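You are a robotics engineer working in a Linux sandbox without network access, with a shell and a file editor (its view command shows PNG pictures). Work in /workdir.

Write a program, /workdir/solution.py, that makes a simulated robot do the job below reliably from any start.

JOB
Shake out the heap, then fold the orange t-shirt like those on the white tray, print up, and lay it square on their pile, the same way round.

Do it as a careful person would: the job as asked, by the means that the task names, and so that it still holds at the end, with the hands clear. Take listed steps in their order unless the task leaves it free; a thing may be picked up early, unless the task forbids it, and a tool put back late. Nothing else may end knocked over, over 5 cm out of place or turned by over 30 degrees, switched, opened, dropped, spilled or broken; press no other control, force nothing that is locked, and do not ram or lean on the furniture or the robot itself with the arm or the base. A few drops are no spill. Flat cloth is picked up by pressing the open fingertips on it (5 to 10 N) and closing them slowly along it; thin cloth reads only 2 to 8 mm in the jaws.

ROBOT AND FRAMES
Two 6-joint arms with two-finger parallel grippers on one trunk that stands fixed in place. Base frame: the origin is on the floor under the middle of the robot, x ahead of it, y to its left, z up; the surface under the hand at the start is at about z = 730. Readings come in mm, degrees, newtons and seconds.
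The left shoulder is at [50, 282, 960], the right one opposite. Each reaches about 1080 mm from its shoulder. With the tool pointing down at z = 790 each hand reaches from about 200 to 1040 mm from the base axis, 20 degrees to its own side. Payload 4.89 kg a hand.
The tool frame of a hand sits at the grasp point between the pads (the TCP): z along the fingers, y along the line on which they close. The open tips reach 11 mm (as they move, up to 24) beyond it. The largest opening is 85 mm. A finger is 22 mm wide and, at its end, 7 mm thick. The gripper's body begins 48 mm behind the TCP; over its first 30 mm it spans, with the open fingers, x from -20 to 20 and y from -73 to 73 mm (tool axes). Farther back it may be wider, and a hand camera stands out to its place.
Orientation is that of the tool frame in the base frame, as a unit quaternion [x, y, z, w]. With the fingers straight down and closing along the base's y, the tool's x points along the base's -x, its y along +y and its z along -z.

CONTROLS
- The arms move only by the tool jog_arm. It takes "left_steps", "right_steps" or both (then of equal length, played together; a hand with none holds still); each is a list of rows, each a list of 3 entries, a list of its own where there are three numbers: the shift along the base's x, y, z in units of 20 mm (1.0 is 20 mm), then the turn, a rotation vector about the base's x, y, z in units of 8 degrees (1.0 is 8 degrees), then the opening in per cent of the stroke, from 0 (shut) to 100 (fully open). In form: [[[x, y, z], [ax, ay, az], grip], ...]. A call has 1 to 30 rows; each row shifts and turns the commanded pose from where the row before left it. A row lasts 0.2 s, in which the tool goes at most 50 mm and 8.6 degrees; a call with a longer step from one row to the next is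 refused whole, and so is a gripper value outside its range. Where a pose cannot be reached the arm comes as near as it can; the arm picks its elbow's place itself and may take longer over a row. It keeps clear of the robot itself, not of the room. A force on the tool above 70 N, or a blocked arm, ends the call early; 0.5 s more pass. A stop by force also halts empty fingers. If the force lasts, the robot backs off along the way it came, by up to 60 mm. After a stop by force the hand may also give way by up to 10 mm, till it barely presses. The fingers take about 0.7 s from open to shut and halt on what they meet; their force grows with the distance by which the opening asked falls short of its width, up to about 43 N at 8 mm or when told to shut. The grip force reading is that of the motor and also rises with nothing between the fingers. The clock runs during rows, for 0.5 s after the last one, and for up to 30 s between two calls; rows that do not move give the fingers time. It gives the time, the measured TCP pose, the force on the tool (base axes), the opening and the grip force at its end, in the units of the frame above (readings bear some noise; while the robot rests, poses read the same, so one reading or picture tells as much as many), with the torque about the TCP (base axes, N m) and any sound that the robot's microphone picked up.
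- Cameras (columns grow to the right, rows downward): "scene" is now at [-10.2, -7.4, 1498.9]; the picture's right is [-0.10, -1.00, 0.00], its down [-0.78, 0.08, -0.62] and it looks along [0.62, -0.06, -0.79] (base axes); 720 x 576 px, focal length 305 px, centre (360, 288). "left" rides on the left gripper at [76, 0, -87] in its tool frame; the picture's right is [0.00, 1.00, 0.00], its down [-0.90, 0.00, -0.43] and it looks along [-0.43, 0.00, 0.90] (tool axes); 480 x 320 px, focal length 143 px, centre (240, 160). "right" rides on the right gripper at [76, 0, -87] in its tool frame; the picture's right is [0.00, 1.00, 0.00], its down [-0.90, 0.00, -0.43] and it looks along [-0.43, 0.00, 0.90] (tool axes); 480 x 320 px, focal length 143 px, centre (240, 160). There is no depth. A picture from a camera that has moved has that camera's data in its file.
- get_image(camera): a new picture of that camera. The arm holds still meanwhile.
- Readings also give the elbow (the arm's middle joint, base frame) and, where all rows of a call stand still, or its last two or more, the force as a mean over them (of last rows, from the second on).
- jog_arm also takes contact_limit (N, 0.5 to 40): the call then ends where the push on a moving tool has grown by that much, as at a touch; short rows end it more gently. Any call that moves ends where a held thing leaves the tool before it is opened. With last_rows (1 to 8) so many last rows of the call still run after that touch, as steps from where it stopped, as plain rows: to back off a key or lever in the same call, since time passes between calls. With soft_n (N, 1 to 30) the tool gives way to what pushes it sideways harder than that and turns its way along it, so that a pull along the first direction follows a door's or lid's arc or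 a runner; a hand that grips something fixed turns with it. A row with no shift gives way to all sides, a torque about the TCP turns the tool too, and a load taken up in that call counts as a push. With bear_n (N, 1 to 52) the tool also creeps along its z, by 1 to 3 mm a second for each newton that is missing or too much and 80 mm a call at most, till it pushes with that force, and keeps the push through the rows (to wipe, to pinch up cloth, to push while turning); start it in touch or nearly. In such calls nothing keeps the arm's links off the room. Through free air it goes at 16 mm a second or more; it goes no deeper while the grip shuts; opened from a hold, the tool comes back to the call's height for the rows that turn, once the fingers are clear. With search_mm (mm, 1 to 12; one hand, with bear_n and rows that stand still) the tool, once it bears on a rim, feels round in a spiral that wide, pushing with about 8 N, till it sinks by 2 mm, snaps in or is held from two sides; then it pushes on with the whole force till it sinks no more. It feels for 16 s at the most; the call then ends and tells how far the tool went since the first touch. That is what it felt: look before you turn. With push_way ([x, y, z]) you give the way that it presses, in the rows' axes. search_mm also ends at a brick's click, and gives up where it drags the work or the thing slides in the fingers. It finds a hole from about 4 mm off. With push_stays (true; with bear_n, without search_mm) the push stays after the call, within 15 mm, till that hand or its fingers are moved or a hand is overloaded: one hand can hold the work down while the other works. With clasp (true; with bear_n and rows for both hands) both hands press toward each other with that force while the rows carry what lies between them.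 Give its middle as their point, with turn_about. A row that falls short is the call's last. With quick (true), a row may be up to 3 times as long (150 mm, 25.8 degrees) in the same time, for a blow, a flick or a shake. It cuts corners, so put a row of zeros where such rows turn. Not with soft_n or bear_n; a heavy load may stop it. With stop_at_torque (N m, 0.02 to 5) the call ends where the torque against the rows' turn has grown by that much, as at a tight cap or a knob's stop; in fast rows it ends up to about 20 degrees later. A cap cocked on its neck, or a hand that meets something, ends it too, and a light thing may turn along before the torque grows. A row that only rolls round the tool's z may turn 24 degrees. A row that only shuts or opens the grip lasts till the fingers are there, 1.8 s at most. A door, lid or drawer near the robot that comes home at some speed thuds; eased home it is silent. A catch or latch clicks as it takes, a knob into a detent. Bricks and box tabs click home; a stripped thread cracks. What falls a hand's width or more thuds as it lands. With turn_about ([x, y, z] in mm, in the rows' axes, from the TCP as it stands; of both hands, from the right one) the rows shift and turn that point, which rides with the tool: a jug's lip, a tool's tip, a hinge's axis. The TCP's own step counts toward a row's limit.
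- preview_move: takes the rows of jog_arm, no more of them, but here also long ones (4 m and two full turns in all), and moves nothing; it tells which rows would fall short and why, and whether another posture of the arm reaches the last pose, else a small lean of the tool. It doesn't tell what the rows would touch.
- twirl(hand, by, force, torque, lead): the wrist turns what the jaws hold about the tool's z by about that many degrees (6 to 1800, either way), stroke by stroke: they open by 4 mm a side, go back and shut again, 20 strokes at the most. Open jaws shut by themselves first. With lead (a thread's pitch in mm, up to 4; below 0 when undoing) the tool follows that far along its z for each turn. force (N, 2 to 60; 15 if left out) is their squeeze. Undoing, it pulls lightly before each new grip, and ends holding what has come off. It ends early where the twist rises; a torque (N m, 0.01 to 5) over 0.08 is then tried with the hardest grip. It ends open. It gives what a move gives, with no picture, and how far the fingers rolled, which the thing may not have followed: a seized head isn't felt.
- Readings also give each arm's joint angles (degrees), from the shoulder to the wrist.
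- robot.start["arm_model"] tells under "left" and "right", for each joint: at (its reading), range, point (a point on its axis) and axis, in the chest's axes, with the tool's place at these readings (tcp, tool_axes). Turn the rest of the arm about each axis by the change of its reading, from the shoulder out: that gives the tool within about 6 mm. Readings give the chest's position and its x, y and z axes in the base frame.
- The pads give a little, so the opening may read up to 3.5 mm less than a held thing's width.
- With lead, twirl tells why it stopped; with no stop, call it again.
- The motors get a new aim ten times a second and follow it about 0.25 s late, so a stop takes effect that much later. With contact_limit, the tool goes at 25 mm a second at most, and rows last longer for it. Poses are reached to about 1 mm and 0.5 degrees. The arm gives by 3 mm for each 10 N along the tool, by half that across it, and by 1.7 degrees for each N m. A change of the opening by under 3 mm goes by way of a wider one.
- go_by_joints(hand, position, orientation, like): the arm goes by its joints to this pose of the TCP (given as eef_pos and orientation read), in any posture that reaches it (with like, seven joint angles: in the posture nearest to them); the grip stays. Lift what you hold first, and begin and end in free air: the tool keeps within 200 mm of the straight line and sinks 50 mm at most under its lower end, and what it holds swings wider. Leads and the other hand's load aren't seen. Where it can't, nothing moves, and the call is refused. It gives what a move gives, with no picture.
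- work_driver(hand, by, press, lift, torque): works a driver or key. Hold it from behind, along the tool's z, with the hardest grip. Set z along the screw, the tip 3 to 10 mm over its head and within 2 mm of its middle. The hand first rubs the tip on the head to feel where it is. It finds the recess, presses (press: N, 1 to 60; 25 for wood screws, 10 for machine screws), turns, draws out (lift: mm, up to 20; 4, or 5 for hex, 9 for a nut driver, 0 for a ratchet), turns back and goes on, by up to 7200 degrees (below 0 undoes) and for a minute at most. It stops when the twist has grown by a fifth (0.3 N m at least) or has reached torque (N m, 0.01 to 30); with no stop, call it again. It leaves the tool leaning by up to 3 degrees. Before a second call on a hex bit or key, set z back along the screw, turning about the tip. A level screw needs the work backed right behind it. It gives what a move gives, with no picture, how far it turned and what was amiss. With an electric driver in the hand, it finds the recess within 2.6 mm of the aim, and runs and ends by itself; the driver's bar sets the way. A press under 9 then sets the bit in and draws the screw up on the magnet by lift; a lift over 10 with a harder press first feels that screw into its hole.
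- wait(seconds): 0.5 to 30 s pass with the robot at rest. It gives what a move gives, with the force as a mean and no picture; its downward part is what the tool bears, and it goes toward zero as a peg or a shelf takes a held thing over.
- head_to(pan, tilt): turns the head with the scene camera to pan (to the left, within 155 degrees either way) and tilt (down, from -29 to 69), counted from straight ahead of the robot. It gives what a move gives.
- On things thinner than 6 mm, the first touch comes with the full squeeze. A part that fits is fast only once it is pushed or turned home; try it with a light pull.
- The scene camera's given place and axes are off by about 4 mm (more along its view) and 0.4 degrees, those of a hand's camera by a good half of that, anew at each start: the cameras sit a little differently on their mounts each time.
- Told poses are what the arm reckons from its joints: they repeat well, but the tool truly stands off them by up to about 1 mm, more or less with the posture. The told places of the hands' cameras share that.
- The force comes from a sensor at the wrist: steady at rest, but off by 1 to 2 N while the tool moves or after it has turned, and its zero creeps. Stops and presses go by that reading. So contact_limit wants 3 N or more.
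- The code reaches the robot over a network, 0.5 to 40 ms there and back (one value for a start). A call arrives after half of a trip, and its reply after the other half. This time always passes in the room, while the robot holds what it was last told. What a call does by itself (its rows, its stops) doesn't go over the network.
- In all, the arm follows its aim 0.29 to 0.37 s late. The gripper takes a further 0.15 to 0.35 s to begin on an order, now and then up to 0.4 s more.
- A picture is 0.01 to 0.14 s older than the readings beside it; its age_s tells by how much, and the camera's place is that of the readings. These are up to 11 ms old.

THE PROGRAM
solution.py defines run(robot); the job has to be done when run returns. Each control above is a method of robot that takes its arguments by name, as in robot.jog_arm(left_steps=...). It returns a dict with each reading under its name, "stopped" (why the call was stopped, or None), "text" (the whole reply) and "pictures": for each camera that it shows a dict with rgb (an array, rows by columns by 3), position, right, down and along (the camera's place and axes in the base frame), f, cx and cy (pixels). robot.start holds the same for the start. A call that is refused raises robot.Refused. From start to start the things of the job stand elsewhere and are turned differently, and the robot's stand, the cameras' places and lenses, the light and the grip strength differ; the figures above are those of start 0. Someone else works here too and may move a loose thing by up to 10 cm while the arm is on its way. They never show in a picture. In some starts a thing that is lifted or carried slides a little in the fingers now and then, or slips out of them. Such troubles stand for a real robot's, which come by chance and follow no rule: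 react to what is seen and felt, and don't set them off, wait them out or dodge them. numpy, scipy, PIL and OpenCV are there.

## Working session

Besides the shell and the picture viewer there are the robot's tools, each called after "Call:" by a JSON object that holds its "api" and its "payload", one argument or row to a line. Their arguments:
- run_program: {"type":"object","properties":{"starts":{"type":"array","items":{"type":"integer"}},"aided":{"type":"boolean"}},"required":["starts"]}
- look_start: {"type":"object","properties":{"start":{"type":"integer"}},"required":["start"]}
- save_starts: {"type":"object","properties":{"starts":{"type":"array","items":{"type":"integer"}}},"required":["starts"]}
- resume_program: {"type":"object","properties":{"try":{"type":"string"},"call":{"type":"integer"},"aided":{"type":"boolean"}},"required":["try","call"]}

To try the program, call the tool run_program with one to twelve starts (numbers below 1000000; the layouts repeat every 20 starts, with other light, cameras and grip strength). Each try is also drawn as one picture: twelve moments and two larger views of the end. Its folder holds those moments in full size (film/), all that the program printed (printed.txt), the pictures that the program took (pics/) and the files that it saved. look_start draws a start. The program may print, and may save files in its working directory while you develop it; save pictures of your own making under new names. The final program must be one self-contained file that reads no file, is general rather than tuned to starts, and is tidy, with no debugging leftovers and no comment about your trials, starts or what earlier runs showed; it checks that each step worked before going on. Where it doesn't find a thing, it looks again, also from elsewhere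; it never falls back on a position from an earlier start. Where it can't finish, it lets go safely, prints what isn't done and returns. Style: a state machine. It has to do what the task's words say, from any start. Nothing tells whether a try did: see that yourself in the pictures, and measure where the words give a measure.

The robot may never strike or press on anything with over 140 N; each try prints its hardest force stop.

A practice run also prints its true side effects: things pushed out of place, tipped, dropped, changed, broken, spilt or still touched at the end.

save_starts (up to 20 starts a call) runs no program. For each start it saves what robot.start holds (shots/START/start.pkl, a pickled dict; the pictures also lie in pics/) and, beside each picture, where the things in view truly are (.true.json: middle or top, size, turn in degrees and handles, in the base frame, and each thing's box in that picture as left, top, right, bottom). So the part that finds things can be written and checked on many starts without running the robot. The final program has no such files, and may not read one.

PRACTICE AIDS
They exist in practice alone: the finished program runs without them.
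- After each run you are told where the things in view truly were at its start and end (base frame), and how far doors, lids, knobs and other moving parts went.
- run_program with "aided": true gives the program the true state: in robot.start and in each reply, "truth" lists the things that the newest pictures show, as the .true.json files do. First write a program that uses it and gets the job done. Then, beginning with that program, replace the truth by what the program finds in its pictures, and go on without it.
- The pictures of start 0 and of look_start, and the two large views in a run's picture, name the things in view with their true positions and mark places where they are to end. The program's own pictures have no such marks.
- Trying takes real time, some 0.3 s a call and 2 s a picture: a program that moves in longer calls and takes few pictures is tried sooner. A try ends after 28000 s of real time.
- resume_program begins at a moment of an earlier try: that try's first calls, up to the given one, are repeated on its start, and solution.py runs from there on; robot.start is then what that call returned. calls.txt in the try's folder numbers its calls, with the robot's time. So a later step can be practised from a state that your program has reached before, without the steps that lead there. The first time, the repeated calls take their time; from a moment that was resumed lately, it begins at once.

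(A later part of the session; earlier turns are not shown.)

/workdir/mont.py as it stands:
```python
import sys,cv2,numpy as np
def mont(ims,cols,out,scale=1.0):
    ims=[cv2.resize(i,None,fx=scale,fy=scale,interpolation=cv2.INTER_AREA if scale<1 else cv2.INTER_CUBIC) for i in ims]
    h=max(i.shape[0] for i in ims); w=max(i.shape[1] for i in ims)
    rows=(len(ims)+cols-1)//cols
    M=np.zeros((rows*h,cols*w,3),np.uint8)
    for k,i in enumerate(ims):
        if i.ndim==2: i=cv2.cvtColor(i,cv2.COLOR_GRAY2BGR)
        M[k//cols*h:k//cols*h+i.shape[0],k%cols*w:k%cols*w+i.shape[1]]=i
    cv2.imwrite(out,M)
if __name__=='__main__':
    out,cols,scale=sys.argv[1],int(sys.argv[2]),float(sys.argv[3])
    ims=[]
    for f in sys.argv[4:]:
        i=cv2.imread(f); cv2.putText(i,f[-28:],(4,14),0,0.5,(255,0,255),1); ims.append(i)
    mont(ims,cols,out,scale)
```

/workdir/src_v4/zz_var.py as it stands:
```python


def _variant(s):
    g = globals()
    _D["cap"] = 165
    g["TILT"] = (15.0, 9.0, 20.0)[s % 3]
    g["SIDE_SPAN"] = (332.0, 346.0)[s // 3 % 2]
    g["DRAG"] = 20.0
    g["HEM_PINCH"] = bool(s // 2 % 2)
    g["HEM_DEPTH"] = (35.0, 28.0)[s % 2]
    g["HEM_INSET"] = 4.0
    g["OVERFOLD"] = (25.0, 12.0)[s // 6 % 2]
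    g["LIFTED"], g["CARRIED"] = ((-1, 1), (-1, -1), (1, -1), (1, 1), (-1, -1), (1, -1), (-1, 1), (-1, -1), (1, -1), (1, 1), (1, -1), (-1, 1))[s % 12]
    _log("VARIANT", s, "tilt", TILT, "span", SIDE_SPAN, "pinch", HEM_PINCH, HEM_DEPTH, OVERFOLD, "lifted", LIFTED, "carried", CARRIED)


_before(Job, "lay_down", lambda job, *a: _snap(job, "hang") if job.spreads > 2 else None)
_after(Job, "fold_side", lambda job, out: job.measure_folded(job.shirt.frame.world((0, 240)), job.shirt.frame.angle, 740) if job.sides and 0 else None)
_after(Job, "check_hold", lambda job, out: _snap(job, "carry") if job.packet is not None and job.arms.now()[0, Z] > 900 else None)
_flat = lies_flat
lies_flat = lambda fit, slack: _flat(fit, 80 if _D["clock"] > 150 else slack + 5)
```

```bash
cd /workdir; cat src/f_job.py; cat src/z_dbg.py src/zz_var.py
```

```text
# ------------------------------------------------------------------------------------- the job

GLANCES = [(25, 50), (-25, 50), (0, 38), (0, 52)]
SOFT_EDGE = np.array([5.0, 11.0])
FOLD_LEAN = 40.0
TILT = 12.0
MOST_SPREADS, MOST_SETBACKS = 24, 20


class Job:
    """The state machine: each state is a method that returns the next state."""

    def __init__(self, robot):
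        self.robot, self.hands = robot, Hands(robot)
        self.place = Workplace(self.hands)
        self.step = self.inspect
        self.seen = self.shirt = self.hold = None
        self.spreads, self.failed_holds, self.sides = [], [], []
        self.strokes = self.rejections = self.mishaps = 0
        self.tilt = TILT
        self.done = False

    @property
    def size(self):
        """The width and length to fold to."""
        return self.place.pile.size + SOFT_EDGE

    @property
    def leeway(self):
        """The checks grow milder each time they have turned the work down."""
        return min(1 + 0.1 * self.rejections, 1.6)

    def start_over(self):
        self.rejections += 1
        self.step, self.strokes = self.inspect, 0
        return self.survey

    def lay_on_stage(self, span):
        ahead, aside = self.place.stage
        self.hands.lay_down(ends((max(ahead - 150, 375), aside), 90, span), unit(180), 440)

    def folded_box(self, z, turn):
        angle = self.shirt.frame.angle
        return Box(self.place.shirt_from_above(self.seen.middle, z, 370, wrap(angle + 90)), angle + turn)

    def survey(self):
        """Finds the pile and the shirt from the head, looking round if need be."""
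        place = self.place
        self.hands.move(PARKED)
        for pan, tilt in GLANCES:
            picture = self.hands.picture("scene")
            place.follow_pile(picture)
            self.seen = place.pile and place.shirt_in(picture)
            if self.seen:
                return self.step if self.mishaps < 3 else self.inspect
            self.robot.head_to(pan=pan, tilt=tilt)
        if place.pile is None:
            raise Setback("the pile or the heap is not in sight")
        return self.check

    def inspect(self):
        """Decides by the shirt's outline whether it can be folded, or must be smoothed or spread again."""
        place, heaped = self.place, self.seen.area < HEAP_AREA
        z, height = (TABLE_Z + 15, 420) if heaped else (TABLE_Z + 4, 620)
        fit = self.shirt = ShirtFit(place.shirt_from_above(self.seen.middle, z, height))
        if fit.patch.logo is None and fit.overlap > 0.78 and place.is_laid_out(fit.frame) and self.mishaps < 3:
            if self.strokes and fit.lies_flat(self.leeway):
                self.sides = [1, -1]
                return self.fold_side
            worst = max(fit.gap("sleeve") / 40, fit.gap("corner") / (32 if self.strokes else 60))
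            if self.strokes < 2 and worst < self.leeway:
                return self.smooth_hem
            self.rejections += 1
            self.tilt = np.clip(self.tilt + (2 if fit.gap("corner", -1) > fit.gap("collar") else -2), 8, 18)
        for self.hold in holds_for(fit, self.spreads):
            if (self.hold.suits_arms() and place.has_room(self.hold.points, 15)
                    and not any(map(self.hold.is_like, self.failed_holds))
                    and self.hands.can_reach(*self.hold.approach(), stance(self.hold.points, TABLE_Z + 10, 50))):
                return self.shake_out
        self.failed_holds = []
        return self.check

    def shake_out(self):
        """Lifts the shirt by two places on its edge, draws it taut, shakes it and lays it out."""
        hold, hands, place = self.hold, self.hands, self.place
        heaped, by_side = hold.kind == "rim", hold.kind.endswith("side")
        self.failed_holds.append(hold)
        self.step, self.strokes = self.inspect, 0
        points = place.find_corners(hold) + hold.inward * [[18 if by_side else 25], [25]]
        line = Frame(points.mean(0), heading(points[0] - points[1]))
        span, width = max(length(points[0] - points[1]), 150), 38 if by_side else 42
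        into = np.sign(hold.inward.sum(0) @ line.across) * line.across * (not heaped)
        hands.pinch(stance(ends(line.origin, line.angle, span), TABLE_Z + (4 if heaped else 0.5), opening(width)),
                    into * width / 2)
        span = hands.shake(place.stage - (20, 0), span, *((342, self.tilt) if by_side else (540, 0)))
        if by_side:
            sleeve, hem = place.layout.world(np.array([HALF_SHAPE["sleeve"], HALF_SHAPE["hem"]]) - [(37, 0), (37, 18)])
            edge = heading(sleeve - hem)
            hands.lay_down(ends((sleeve + hem) / 2, edge, span), unit(edge - 90 + self.tilt), 460, drag=20, lean=30)
        else:
            self.lay_on_stage(span)
        self.spreads.append(hold.kind)
        self.failed_holds, self.mishaps = [], 0
        return self.survey

    def smooth_hem(self):
        """Draws the hem along the table, which pulls pleats out of the body and a tuck out of the collar."""
        fit, place = self.shirt, self.place
        frame, sides = fit.frame, np.array([[1, 1], [-1, 1]])
        self.strokes += 1
        points = place.find_corners(hem_hold(fit)) - (sides * (22, 20)) @ frame.axes
        missing = max(fit.gaps[PARTS["collar"]].max() - 8, 0)
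        for beyond in np.arange(min(12 + 1.5 * missing, 75), -20, -5):
            goals = frame.world(sides * (SHIRT_HALF_WIDTH - 20, SHIRT_LENGTH - 20 + beyond))
            if place.has_room(goals, 20) and place.has_room(frame.world(BEYOND_HEM + (0, beyond / 2))):
                break
        self.hands.stroke(points, goals, frame.angle + 90)
        return self.survey

    def fold_side(self):
        """Turns one side with its sleeve over onto the back."""
        side, frame, hands = self.sides.pop(0), self.shirt.frame, self.hands
        hold, out, line = side_hold(self.shirt, side), side * frame.across, frame.angle + 180
        corners = self.place.find_corners(hold)
        if length(corners - hold.corners).min() > 18:
            raise Setback("the shirt has moved")
        u, v = frame.local(corners).T
        depth = np.array([40.0, 32.0])
        u = np.maximum(side * u, SHIRT_HALF_WIDTH - 8) - depth
        anchors, half_open = frame.world(np.c_[side * u, v - (0, 18)]), np.outer(depth / 2 + 1, out)
        hands.pinch(stance(anchors + half_open, TABLE_Z + 0.5, opening(depth + 2), line), -half_open)
        flap = u - self.size[0] / 2 + (0, 4)
        over = flap + (10, 12)

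        def at(inward, height, lean):
            return stance(anchors - np.outer(inward, out), TABLE_Z + height, 0, line, lean * out)

        hands.move(at(over, 0.9 * over + 8, FOLD_LEAN / 2), at(2 * over - 9, 28, FOLD_LEAN),
                   at(2 * flap - 9, np.array([24, 19]), FOLD_LEAN), step=30.0)
        hands.check_hold()
        hands.let_go(-out, 22)
        if self.sides:
            return self.fold_side
        self.step = self.fold_half
        return self.survey

    def fold_half(self):
        """Carries the shoulders of the strip over to its hem, so that the print comes up."""
        hands, strip = self.hands, self.folded_box(TABLE_Z + 10, 0)
        (wide, long), way = strip.size, strip.frame.along
        if abs(wide - self.size[0]) > 17 * self.leeway or long < SHIRT_LENGTH - 35 * self.leeway or strip.fill < 0.88:
            return self.start_over()
        depth, width = 50.0, 44.0
        anchors = strip.frame.world([[side * (wide / 2 - 26), depth - long / 2] for side in (1, -1)])
        hands.pinch(stance(anchors - width / 2 * way, TABLE_Z + 3, opening(width), splay=SPLAY), width / 2 * way)
        flap = max(self.size[1] + 17, long / 2 + 12) - depth

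        def at(onward, height, lean):
            return stance(anchors + onward * way, TABLE_Z + height, 0, lean=-lean * way, splay=SPLAY)

        hands.move(at(flap, 0.95 * flap + 8, FOLD_LEAN / 2), at(2 * flap - 5, 55, FOLD_LEAN),
                   at(2 * flap + 8, 28, FOLD_LEAN), step=30.0)
        hands.check_hold()
        hands.let_go(way, 30)
        self.step = self.stack
        return self.survey

    def stack(self):
        """Lifts the folded shirt by its fold and lays it on the pile, collar first."""
        hands, place = self.hands, self.place
        packet = self.folded_box(TABLE_Z + 18, 180)
        if not packet.is_like(place.pile, self.size, self.leeway):
            return self.start_over()
        (wide, long), way = packet.size, -packet.frame.along
        depth, width = 36.0, 44.0
        grips = np.array([[side * (wide / 2 - 28), long / 2 - depth] for side in (-1, 1)])
        anchors, hang = packet.frame.world(grips), long - depth + 15
        hands.pinch(stance(anchors - width / 2 * way, TABLE_Z + 4, opening(width), splay=SPLAY), width / 2 * way)
        onward = place.pile.frame.along
        end = stance(place.pile.frame.world(grips + (0, 18)), place.pile_z + 18, 0, lean=28 * onward, splay=SPLAY)
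        start = stance(end[:, XY] - (hang + 35) * onward, place.pile_z + hang + 20, 0, splay=SPLAY)
        raised, over = stance(anchors + 0.9 * hang * way, TABLE_Z + hang + 20, 0, splay=SPLAY), shifted(start, up=40)
        hands.move(raised, shifted(raised, up=over[0, Z] - raised[0, Z]), over, over, over, step=35.0)
        hands.check_hold()
        shift = place.pile_shift()
        place.pile.move(shift)
        hands.move(shifted(over, shift), shifted(start, shift), shifted(end, shift), step=25.0)
        opened = shifted(hands.now(), grip=40)
        hands.move(opened, shifted(opened, -15 * onward, 45), shifted(opened, -70 * onward, 150))
        return self.check

    def check(self):
        """Looks at the pile: the shirt lies square on it, lies on it badly, or is not there."""
        place = self.place
        top, z = place.measure_pile(place.pile.frame.origin) or (None, None)
        if top and z < place.pile_z + 8 and abs(top.size - place.pile.size).max() < 10:
            raise Setback("the shirt is neither within reach nor on the pile")
        self.done = self.step == self.stack and bool(top) and 8 < z - place.pile_z < 45 and top.covers(place.pile)
        return self.finish if self.done or len(self.spreads) > MOST_SPREADS - 6 else self.take_back

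    def take_back(self):
        """Takes the shirt off the pile, to be spread and folded again."""
        place = self.place
        self.step, self.rejections = self.inspect, self.rejections + 1
        points = place.pile.frame.world([[-72, -30], [72, -30]])
        self.hands.pinch(stance(points, place.pile_z + 14, opening(50), splay=SPLAY))
        return self.recover

    def recover(self):
        """Lays down what the hands have lifted, or opens them where they are, and draws them clear."""
        hands, now = self.hands, self.hands.now()
        self.mishaps += 1
        if hands.holding().any() and now[:, Z].max() > TABLE_Z + 55:
            self.step, self.strokes = self.inspect, 0
            hands.move(shifted(now, up=max(HIGH_Z - 100 - now[:, Z].max(), 0)))
            self.lay_on_stage(max(length(np.subtract(*now[:, XY])), 200))
            return self.survey
        return self.release

    def release(self):
        now = self.hands.now()
        opened = shifted(now, up=5, grip=np.maximum(now[:, GRIP], 50))
        self.hands.move(opened, shifted(opened, up=max(HOVER_Z + 90 - now[:, Z].min(), 30)))
        return self.survey

    def finish(self):
        self.hands.move(PARKED)

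    def report(self):
        if self.done:
            return "Done: the shirt is folded and lies square on the pile."
        if self.step == self.stack:
            return "Not done: the shirt is folded but does not lie square on the pile."
        return "Not done: the shirt is not folded and not laid on the pile."


def run(robot):
    job = Job(robot)
    state, setbacks = job.survey, 0
    while state and setbacks < MOST_SETBACKS + 4:
        if state == job.survey and (setbacks >= MOST_SETBACKS or len(job.spreads) > MOST_SPREADS):
            state = job.finish
        try:
            state = state()
        except (Setback, robot.Refused) as setback:
            print(f"{state.__name__}: {setback}")
            state, setbacks = job.release if state == job.recover else job.recover, setbacks + 1
    print(job.report())


# ===================================================================== DEBUG LAYER (experiments)
import time as _time, traceback as _tb, pickle as _pickle
_IDS = {0: 575.4, 1: 535.1, 2: 547.3, 3: 654.6, 4: 624.2, 5: 604.2, 6: 582.7, 7: 625.7, 8: 614.4, 9: 630.0, 10: 631.2, 11: 633.8, 12: 637.1, 13: 621.3, 14: 571.7, 15: 641.9, 16: 648.8, 17: 510.4, 18: 526.3, 19: 550.5}
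_D = {"n": 0, "clock": 0.0, "truth": None, "pic": None, "calls": 0}


def _log(*a):
    with open("log.txt", "a") as f:
        print(_time.strftime("%X"), "t=%.1f #%d" % (_D["clock"], _D["calls"]), *a, file=f)


def _r(x):
    return np.round(np.asarray(x, float), 1).tolist()


def _draw(name, view, centre, half=(300, 330), lines=(), dots=(), text="", scale=1.0):
    im = np.ascontiguousarray(np.clip(view.rgb, 0, 255).astype(np.uint8)[..., ::-1])
    im = cv2.resize(im, None, fx=scale, fy=scale, interpolation=cv2.INTER_CUBIC)
    px = lambda p: np.round((to_cell(p) + 0.5) * scale - 0.5).astype(np.int32)
    for l, c in lines:
        cv2.polylines(im, [px(l)], True, c, 1)
    for d, c in dots:
        cv2.circle(im, tuple(px(d).tolist()), 3, c, -1)
    c = px(centre); h = (np.array(half) / CELL * scale).astype(int)
    im = cv2.getRectSubPix(im, (2 * int(h[1]), 2 * int(h[0])), (float(c[0]), float(c[1])))[::-1, ::-1].copy()
    for k, t in enumerate(text.split("\n")):
        cv2.putText(im, t, (3, 12 + 13 * k), 0, 0.42, (255, 0, 0), 1)
    _D["n"] += 1
    cv2.imwrite("d%02d_%s.png" % (_D["n"], name), im)


def _snap(job, name, cams=("scene",)):
    for cam in cams:
        p = job.robot.get_image(camera=cam)["pictures"][cam]
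        _D["n"] += 1
        cv2.imwrite("d%02d_%s_%s.png" % (_D["n"], name, cam), np.ascontiguousarray(p["rgb"][..., ::-1]))


class _Stop(Exception):
    pass


class _Spy:
    def __init__(self, robot):
        self._r, self.start, self.Refused = robot, robot.start, robot.Refused

    def __getattr__(self, name):
        def call(**kw):
            out = getattr(self._r, name)(**kw)
            _D["calls"] += 1
            _D["clock"] = out.get("clock", _D["clock"])
            if name == "get_image":
                _D["pic"] = out["pictures"][kw["camera"]]
                T = [x for x in (out.get("truth") or []) if "club" in x["name"]]
                _D["truth"] = T[0] if T else None
                _log("  pic", kw["camera"], T and {k: T[0].get(k) for k in ("own_corners", "neck", "lies_open", "top_z", "centre", "corners")})
            elif name == "jog_arm":
                _log("  jog", len(kw["left_steps"]), {k: v for k, v in kw.items() if "steps" not in k}, out["stopped"] or "",
                     *[(out[h + "_eef_pos"], out[h + "_opening"], out[h + "_wrist_force"]) for h in HANDS],
                     "TEXT " + out["text"].replace("\n", " | ") if out["stopped"] or "reach" in out.get("text", "") or "short" in out.get("text", "") else "")
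            elif name == "preview_move":
                _log("  preview", out["text"][:200].replace("\n", " | "))
            return out
        return call


def _after(cls, name, hook):
    inner = getattr(cls, name)

    def outer(self, *a, **kw):
        out = inner(self, *a, **kw)
        hook(self, out, *a)
        return out
    outer.__name__ = name
    setattr(cls, name, outer)


def _before(cls, name, hook):
    inner = getattr(cls, name)

    def outer(self, *a, **kw):
        hook(self, *a)
        return inner(self, *a, **kw)
    outer.__name__ = name
    setattr(cls, name, outer)


def _gaps(fit):
    g = {n: [int(fit.gap(n, sd)) for sd in (1, -1)] for n in PARTS}
    return f"co{g['collar']} sl{g['sleeve']}\nfl{g['flank']} cr{g['corner']} h{g['hem']}".replace(", ", ",")


def _inspected(job, out):
    fit = job.shirt
    text = "%d/%d ov %.2f A %d logo %d t%d\n%s\n%s %s" % (_D["id"], len(job.spreads), fit.overlap, fit.patch.area / 1000, fit.patch.logo is not None, job.tilt,
        _gaps(fit), out.__name__, job.hold.kind if out.__name__ == "shake_out" else "")
    _log("INSPECT", text.replace("\n", " "), _r(fit.frame.origin), round(fit.frame.angle, 1))
    dots = []
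    if _D["truth"] and _D["truth"].get("own_corners"):
        dots += [(np.array(k[:2]), (255, 255, 255) if i < 2 else (0, 0, 0)) for i, k in enumerate(_D["truth"]["own_corners"])]
    lines = [(fit.frame.world(SHAPE), (255, 255, 0))] if fit.overlap > 0.66 else []
    if out.__name__ == "shake_out":
        lines.append((job.hold.corners, (255, 0, 255)))
        dots.append((job.hold.corners[0], (255, 0, 0)))
    _draw("inspect", View(_D["pic"]), fit.patch.middle + (25, 0), (325, 330), lines, dots, text, 0.9)


def _measured(job, box, z, turn):
    text = "%d size %s out %.0f fill %.2f" % (_D["id"], _r(box.size), box.stick_out, box.fill)
    if box.logo is not None:
        text += "\nlogo %s from collar %.0f" % (_r(box.logo), box.logo[1] + box.size[1] / 2 - job.place.pile.logo[1] - job.place.pile.size[1] / 2)
    _log("FOLDED", text.replace("\n", " "), _r(box.frame.origin), round(box.frame.angle, 1), "aim", _r(job.size), "in fit", _r(job.shirt.frame.local(box.corners)))
    _draw("folded", View(_D["pic"], z), box.frame.origin, (200, 270) if not turn else (200, 200), [(box.corners, (255, 255, 0))], (), text, 1.6)


def _piled(place, out, near):
    _D["top"] = out
    _log("PILE", out and (_r(out[0].frame.origin), round(out[0].frame.angle, 1), _r(out[0].size), round(out[1], 1), "out %.0f" % out[0].stick_out, _r(out[0].logo)))


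def _checked(job, out):
    pile, text = job.place.pile, "%d %s" % (_D["id"], out.__name__)
    if _D["top"]:
        top, z = _D["top"]
        L = pile.frame.local(top.patch.outline)
        text += " dz %.0f logo %s\nover %s %s out %.0f" % (z - job.place.pile_z, _r(pile.frame.local(top.patch.logo) - (0, pile.logo[1])), _r(-L.min(0) - pile.size / 2), _r(L.max(0) - pile.size / 2), top.stick_out)
    _log("CHECK", text.replace("\n", " "), "TRUE", _D["truth"] and (_r(pile.frame.local(np.array(_D["truth"]["corners"])[:, :2])), _r(pile.frame.local(_D["truth"]["neck"][:2])), _D["truth"]["top_z"]))
    _draw("final", View(_D["pic"], job.place.pile_z + 12), pile.frame.origin, (190, 200), [(pile.corners, (255, 255, 0))], (), text, 2.0)
    if out.__name__ == "finish":
        _profile(job, "profile", pile.frame, job.place.pile_z)


def _profile(job, name, frame, z):
    both = PARKED.copy()
    both[0, XY], both[0, Z], both[0, YAW], both[0, LEAN] = frame.origin + (0, 235), z + 15, -90, (0, -35)
    both[1, XY] = (450, -560)
    job.hands.move(shifted(both, up=np.array([200, 0])), both)
    _snap(job, name, ("left",))
    job.hands.move(shifted(both, up=np.array([200, 0])))


def _state(name):
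    def hook(job):
        _log("STATE", name)
        if _D["clock"] > _D.get("cap", 1e9) and name in ("shake_out", "take_back") or _D["clock"] > _D.get("cap", 1e9) + 130 and name == "survey":
            raise _Stop()
    return hook


_after(Job, "inspect", _inspected)
_after(Job, "folded_box", _measured)
_after(Job, "check", _checked)
_after(Workplace, "measure_pile", _piled)
_after(Workplace, "pile_shift", lambda place, out: _log("SHIFT", _r(out)))
_after(Workplace, "find_corners", lambda place, out, hold: _log("CORNERS", _r(hold.corners), _r(out - hold.corners)))
_after(Hands, "shake", lambda hands, out, *a: _log("STRETCH", round(out)))
_before(Job, "recover", lambda job: _snap(job, "recover"))
for _n in ("survey", "inspect", "shake_out", "smooth_hem", "fold_side", "fold_half", "stack", "check", "take_back", "recover", "release", "finish"):
    _before(Job, _n, _state(_n))
_run = run


def print(*a, **kw):
    import builtins
    builtins.print(*a, **kw)
    if not kw:
        _log("PRINT", *a)


def run(robot):
    _D["id"] = min(_IDS, key=lambda s: abs(_IDS[s] - robot.start["left_eef_pos"][0]))
    _variant(_D["id"])
    try:
        _run(_Spy(robot))
    except _Stop:
        _log("CAPPED")
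    except Exception:
        _log(_tb.format_exc())
        print(_tb.format_exc()[-600:])
    _log("END")


def _variant(s):
    g = globals()
    _D["cap"] = 270
    g["TILT"] = (11.0, 13.0)[s % 2]
    _log("VARIANT", s, "tilt", TILT)
```

```bash
cd /workdir; ls runs | tail -30; cat mz.py cz.py off.py; ls runs/011_start18; cat runs/011_start18/printed.txt
```

```text
009_start4
009_start5
009_start6
009_start7
009_start8
009_start9
010_start0
010_start1
010_start10
010_start11
010_start2
010_start3
010_start4
010_start5
010_start6
010_start7
010_start8
010_start9
011_start12
011_start13
011_start14
011_start15
011_start16
011_start17
011_start18
011_start19
011_start20
011_start21
011_start22
011_start27
"""mz.py RUN PATTERN [scale] [maxcols] [starts]: one row per start"""
import sys,glob,cv2,numpy as np,re
from mont import mont
run,pat=sys.argv[1],sys.argv[2]; sc=float(sys.argv[3]) if len(sys.argv)>3 else 1; mc=int(sys.argv[4]) if len(sys.argv)>4 else 7
dirs=sorted(glob.glob(f'runs/{run}_start*'),key=lambda d:int(d.split('start')[1]))
if len(sys.argv)>5: dirs=[d for d in dirs if d.split('start')[1] in sys.argv[5].split(',')]
rows=[]
for d in dirs:
    fs=sorted([f for f in glob.glob(d+'/d*.png') if re.search(pat,f.split('/')[-1])],key=lambda f:int(re.findall(r'/d(\d+)_',f)[0]))
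    ims=[]
    for f in fs:
        i=cv2.imread(f)
        if 'scene' in f:
            h,w=i.shape[:2]; i=i[max(h//2-270,0):h//2+130,w//2-290:w//2+130]; i=cv2.resize(i,(304,272),interpolation=cv2.INTER_AREA)
        cv2.putText(i,d.split('start')[1]+':'+f.split('/')[-1][:-4],(3,i.shape[0]-5),0,0.42,(255,0,255),1); ims.append(i)
    if ims: rows.append(ims[:mc] if mc>0 else ims[mc:])
n=max(map(len,rows)); flat=[]
for r in rows: flat+=r+[np.zeros((2,2,3),np.uint8)]*(n-len(r))
mont(flat,n,'v/a.png',sc)
"""cz.py RUN STATE starts : close-range hand pictures taken in a state, as maps"""
from off import *
import sys
run,state=sys.argv[1],sys.argv[2]; ims=[]
for s in sys.argv[3].split(','):
    d=f'runs/{run}_start{s}'; idx={c:0 for c in('left','right','scene')}
    files={c:sorted(glob.glob(f'{d}/pics/*_{c}.png'))[1:] for c in idx}
    cur=None; last={}; truth=None
    for l in open(d+'/log.txt'):
        m=re.search(r'  pic (\w+) (.*)',l)
        if m:
            last[m[1]]=files[m[1]][idx[m[1]]]; idx[m[1]]+=1
            try: truth=eval(m[2]) or truth
            except: pass
        if 'STATE' in l: cur=l.split()[-1]
        if 'CORNERS' in l and re.search(state,cur):
            a=eval('['+l.split('CORNERS')[1].replace(']] [[',']],[[')+']'); C=np.add(*a)
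            for k,h in enumerate(('left','right')):
                v=View(load(last[h]),738); g=v.rgb[...,0]; v.rgb=np.clip((v.rgb/np.median(g[v.orange]))**1.6*170,0,255) if v.orange.any() else v.rgb
                ims.append(draw(v,C[k],(110,110),(),[(np.array(c[:2]),(255,255,255)) for c in truth['own_corners']]+[(C[k],(255,0,0))],f"{s} {l.split()[1]} {h}\n"+' '.join(str(int(c[2]-730)) for c in truth['own_corners']),2.1))
mont(ims,8,'v/a.png',1)
import glob,json,re,cv2,numpy as np
from mont import mont
G={}
exec(''.join(open(f).read() for f in sorted(glob.glob('/workdir/src/[a-f]_*.py'))),G)
globals().update({k:v for k,v in G.items() if not k.startswith('__')})
def load(path):
    p=json.load(open(path[:-4]+'.json')); p=p.get('camera',p) if isinstance(p.get('camera'),dict) else p
    p={k:(np.array(v,float) if isinstance(v,list) else v) for k,v in p.items()}
    p['rgb']=cv2.imread(path)[...,::-1].copy()
    if 'scene' not in path:
        row,column=np.indices(p['rgb'].shape[:2]); below,aside=row-p['cy'],abs(column-p['cx'])
        p['clear']=((below<16)|(below<62)&(aside>105)).astype(np.uint8)
    return p
def draw(view,centre,half=(300,330),lines=(),dots=(),text='',scale=1.0):
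    im=np.ascontiguousarray(np.clip(view.rgb,0,255).astype(np.uint8)[...,::-1])
    im=cv2.resize(im,None,fx=scale,fy=scale,interpolation=cv2.INTER_CUBIC)
    px=lambda p: np.round((to_cell(p)+0.5)*scale-0.5).astype(np.int32)
    for l,c in lines: cv2.polylines(im,[px(l)],True,c,1)
    for d,c in dots: cv2.circle(im,tuple(px(d).tolist()),3,c,-1)
    c=px(centre); h=(np.array(half)/CELL*scale).astype(int)
    im=cv2.getRectSubPix(im,(2*int(h[1]),2*int(h[0])),(float(c[0]),float(c[1])))[::-1,::-1].copy()
    for k,t in enumerate(text.split('\n')): cv2.putText(im,t,(3,12+13*k),0,0.42,(255,0,0),1)
    return im
def true_pile(s):
    T=json.load(open(f'/workdir/shots/{s%20}/pics/000_scene.true.json'))['things']
    return max([t for t in T if t['name'].startswith('folded')],key=lambda t:t['centre'][2])
calls.txt
d01_inspect.png
d02_inspect.png
d03_inspect.png
d04_inspect.png
d05_inspect.png
d06_folded.png
d07_folded.png
d08_final.png
d09_profile_left.png
film
film.png
log.txt
pics
printed.txt
solution.py
Done: the shirt is folded and lies square on the pile.
```

```bash
cd /workdir; python3 mz.py 011 'inspect|folded|final' 0.6 9 12 13 14 15 16 17 18 19 20 21 22 27
```

```text
(no output)
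```

```bash
cd /workdir; python3 mz.py 011 'inspect' 0.75 6 12,13,14,15,16,17; cp v/a.png v/b.png; python3 mz.py 011 'inspect' 0.75 6 18,19,20,21,22,27
```

```text
(no output)
```

View /workdir/v/b.png

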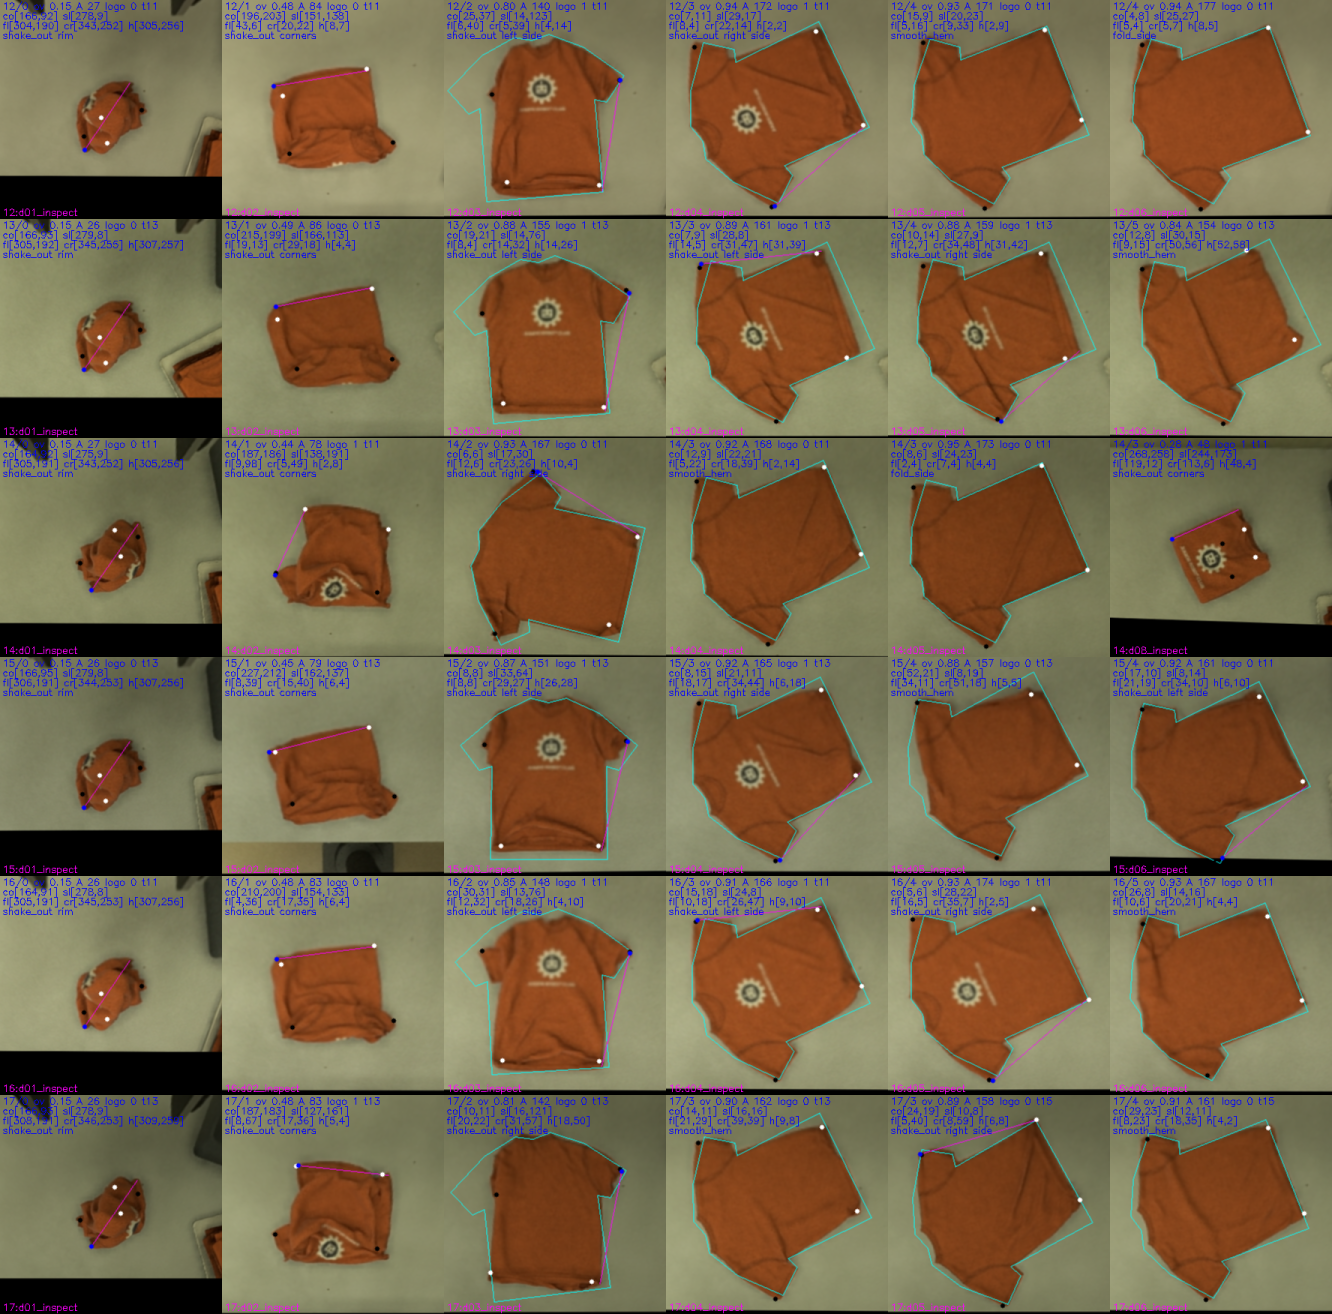

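View /workdir/v/a.png

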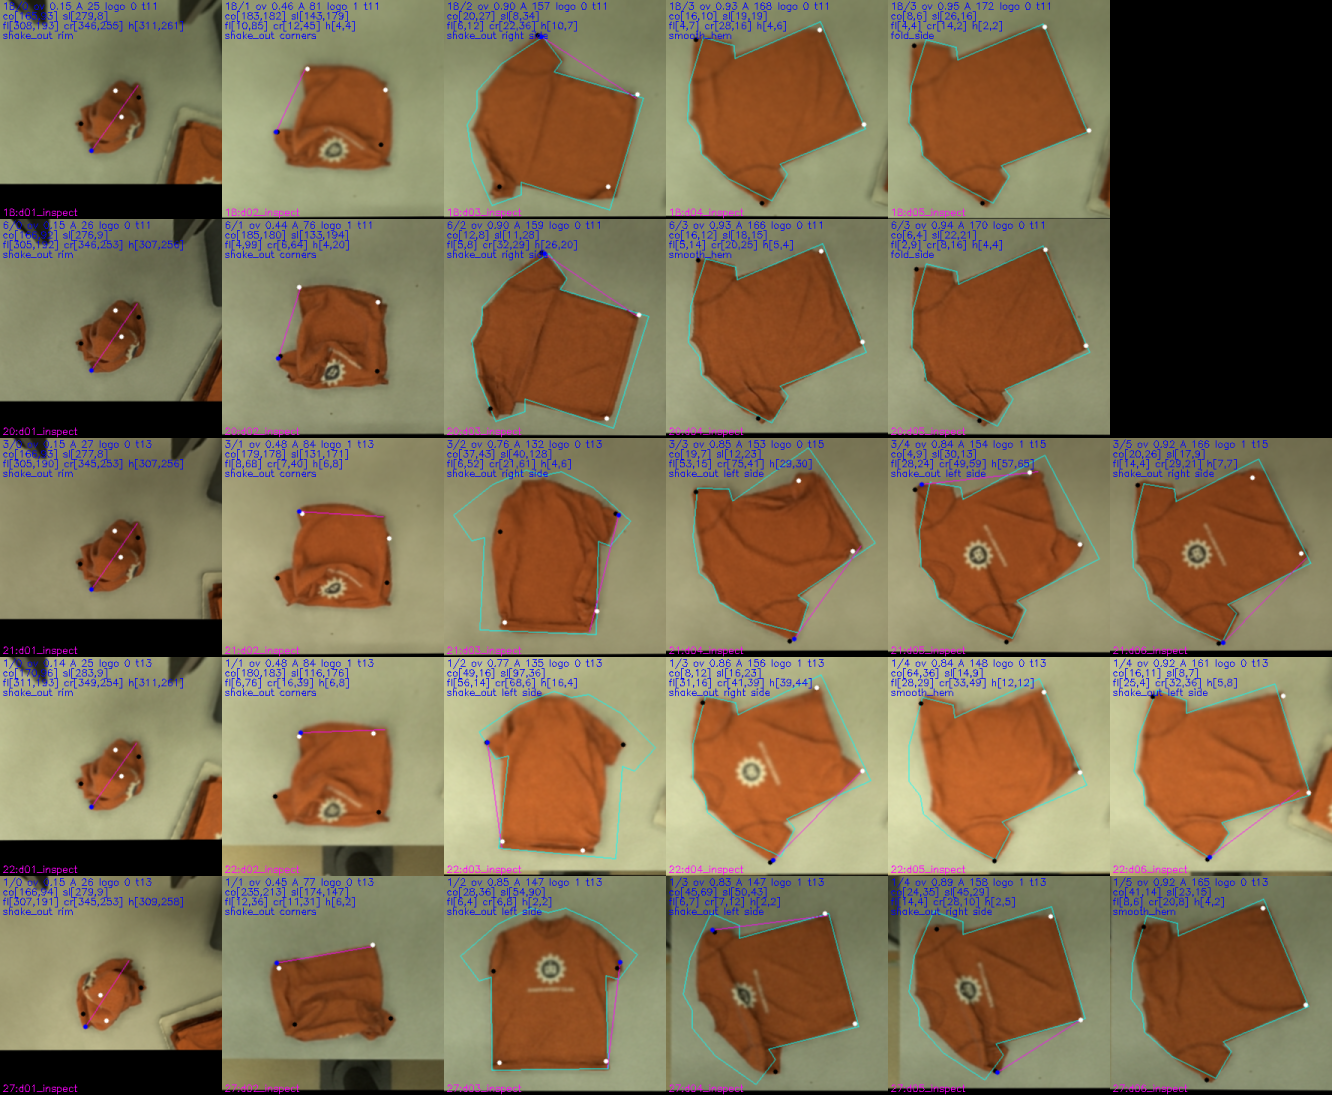

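```bash
cd /workdir; grep -n "Hold(\|kind" src_v3/*.py | head -40; for r in 003 004 005 006 007 008 009 010; do echo == $r; for d in runs/${r}_start*; do echo -n "$(basename $d): "; grep -h "INSPECT" $d/log.txt 2>/dev/null | sed -E 's/.*(shake_out [a-z]+( side)?|smooth_hem|fold_side).*/\1/' | sed 's/shake_out //' | cut -c1-20 | tr '\n' ','; echo; done; done 2>&1 | tail -60
```

```text
src_v3/e_plan.py:11:    def __init__(self, kind, corners, inward, narrow=0.006):
src_v3/e_plan.py:12:        self.kind, self.narrow = kind, narrow
src_v3/e_plan.py:17:        return Hold(self.kind, self.corners[::-1], self.inward[::-1], self.narrow)
src_v3/e_plan.py:40:def hold_on(fit, kind, *names_and_sides):
src_v3/e_plan.py:42:    return Hold(kind, fit.frame.world(corners), inward @ fit.frame.axes, 0.004)
src_v3/e_plan.py:65:        hold = Hold("corners", [first[0], second[0]], [first[1], second[1]]).natural()
src_v3/e_plan.py:86:        holds.append(Hold("rim", corners, [-way, way]))
src_v3/f_job.py:175:        heaped, width = hold.kind == "rim", 38 if hold.kind == "side" else 42
src_v3/f_job.py:179:        points = corners + hold.inward * ([[18], [25]] if hold.kind == "side" else 25)
src_v3/f_job.py:183:        most = SIDE_SPAN if hold.kind == "side" else 540
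src_v3/f_job.py:191:        if hold.kind == "side":
src_v3/z_dbg.py:94:        body.round().astype(int), hem, sl.round().astype(int), out.__name__, job.hold.kind if out.__name__ == "shake_out" else "")
005_start4: 
005_start5: 
005_start6: 
005_start7: 
005_start8: 
005_start9: 
== 006
006_start0: 00:21:22 t=10.1 #8 I,00:31:44 t=40.9 #22 ,00:36:06 t=72.8 #36 ,00:40:42 t=107.9 #51,00:45:33 t=148.5 #69,00:50:18 t=191.7 #87,00:50:29 t=199.9 #93,
006_start1: 00:21:25 t=10.3 #8 I,00:34:27 t=50.6 #23 ,00:39:02 t=84.8 #38 ,00:42:44 t=115.6 #53,00:46:57 t=154.2 #69,00:48:51 t=177.0 #78,00:51:20 t=200.2 #87,
006_start10: 00:21:24 t=10.2 #8 I,00:32:52 t=43.4 #22 ,00:37:27 t=78.6 #37 ,00:42:09 t=110.4 #52,00:46:46 t=149.8 #67,00:50:44 t=189.2 #82,00:56:06 t=231.3 #10,
006_start11: 00:21:25 t=10.2 #8 I,00:33:08 t=46.4 #23 ,00:39:03 t=82.4 #38 ,00:44:13 t=123.9 #53,00:47:32 t=157.4 #68,00:48:37 t=173.2 #77,00:53:52 t=221.1 #95,
006_start2: 00:21:51 t=10.1 #8 I,00:32:59 t=43.2 #23 ,00:40:36 t=79.2 #38 ,00:45:26 t=117.7 #52,00:49:41 t=158.0 #67,00:54:34 t=198.6 #82,00:57:57 t=236.6 #10,
006_start3: 00:21:51 t=10.5 #8 I,00:34:28 t=53.8 #24 ,00:41:23 t=95.2 #39 ,00:45:49 t=133.6 #54,00:49:53 t=171.3 #69,00:53:43 t=217.4 #85,
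006_start4: 00:21:55 t=10.2 #8 I,
006_start5: 00:21:55 t=10.4 #8 I,00:22:07 t=18.6 #14 ,00:22:22 t=28.1 #21 ,00:22:36 t=37.9 #28 ,00:22:49 t=47.4 #35 ,00:23:02 t=56.9 #42 ,00:23:14 t=66.4 #49 ,00:23:27 t=76.2 #56 ,
006_start6: 00:21:53 t=10.5 #8 I,00:35:45 t=58.0 #22 ,00:39:16 t=92.7 #36 ,00:44:04 t=132.1 #53,00:47:55 t=167.8 #70,00:52:10 t=207.3 #87,00:56:04 t=242.4 #10,
006_start7: 00:21:24 t=10.5 #8 I,00:21:35 t=19.3 #14 ,00:21:44 t=27.8 #18 ,00:21:53 t=35.9 #22 ,00:22:03 t=43.8 #26 ,00:22:14 t=51.9 #30 ,00:22:24 t=59.8 #34 ,00:22:34 t=67.7 #38 ,
006_start8: 00:21:24 t=10.4 #8 I,00:34:38 t=50.8 #23 ,00:38:34 t=87.5 #38 ,00:38:44 t=96.1 #42 ,00:38:54 t=104.6 #46,00:39:02 t=113.1 #50,00:39:12 t=123.3 #54,00:39:20 t=131.8 #58,
006_start9: 00:21:55 t=10.5 #8 I,00:31:34 t=43.8 #16 ,00:34:47 t=65.0 #25 ,00:34:56 t=73.2 #31 ,00:35:05 t=81.5 #37 ,00:35:13 t=89.8 #43 ,00:35:23 t=98.1 #49 ,
== 007
007_start0: 
== 008
008_start0: rim,corners,corners,shoulders,01:56:33 t=170.5 #95,
008_start1: rim,corners,corners,hem,shoulders,
008_start10: rim,corners,shoulders,shoulders,01:53:25 t=150.2 #86,
008_start11: rim,corners,corners,
008_start2: rim,corners,corners,corners,corners,
008_start3: rim,corners,corners,corners,
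008_start4: rim,corners,shoulders,01:50:02 t=128.1 #71,hem,
008_start5: rim,corners,shoulders,hem,shoulders,
008_start6: rim,corners,shoulders,01:51:20 t=130.3 #68,fold_side,
008_start7: rim,corners,corners,01:48:45 t=120.7 #69,corners,hem,
008_start8: rim,corners,hem,shoulders,01:56:57 t=170.8 #93,fold_side,
008_start9: rim,corners,hem,shoulders,01:53:11 t=156.8 #87,fold_side,
== 009
009_start0: rim,corners,corners,side,corners,corners,
009_start1: rim,corners,side,side,side,side,
009_start10: rim,corners,side,side,side,side,
009_start11: rim,corners,side,side,side,side,
009_start2: rim,corners,side,side,side,side,
009_start3: rim,corners,side,side,side,side,corners,
009_start4: rim,corners,side,side,side,fold_side,
009_start5: rim,corners,side,side,side,side,
009_start6: rim,corners,side,side,side,side,fold_side,
009_start7: rim,corners,side,side,side,side,
009_start8: rim,corners,side,side,side,side,
009_start9: rim,corners,side,side,side,side,side,
== 010
010_start0: rim,corners,side,side,smooth_hem,side,smooth_hem,side,
010_start1: rim,corners,side,side,side,side,side,side,side,side,
010_start10: rim,corners,side,side,smooth_hem,fold_side,
010_start11: rim,corners,side,smooth_hem,fold_side,
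010_start2: rim,corners,side,smooth_hem,fold_side,
010_start3: rim,corners,side,smooth_hem,side,smooth_hem,fold_side,
010_start4: rim,corners,side,side,smooth_hem,fold_side,
010_start5: rim,corners,side,side,smooth_hem,side,side,
010_start6: rim,corners,side,side,smooth_hem,fold_side,
010_start7: rim,corners,side,side,smooth_hem,side,smooth_hem,fold_side,
010_start8: rim,corners,side,smooth_hem,side,side,smooth_hem,fold_side,
010_start9: rim,corners,corners,corners,corners,side,
```

```bash
cd /workdir; python3 mz.py 010 'inspect' 0.75 7 0,1,2,3,4,5; cp v/a.png v/b.png; python3 mz.py 010 'inspect' 0.75 7 6,7,8,9,10,11
```

```text
(no output)
```

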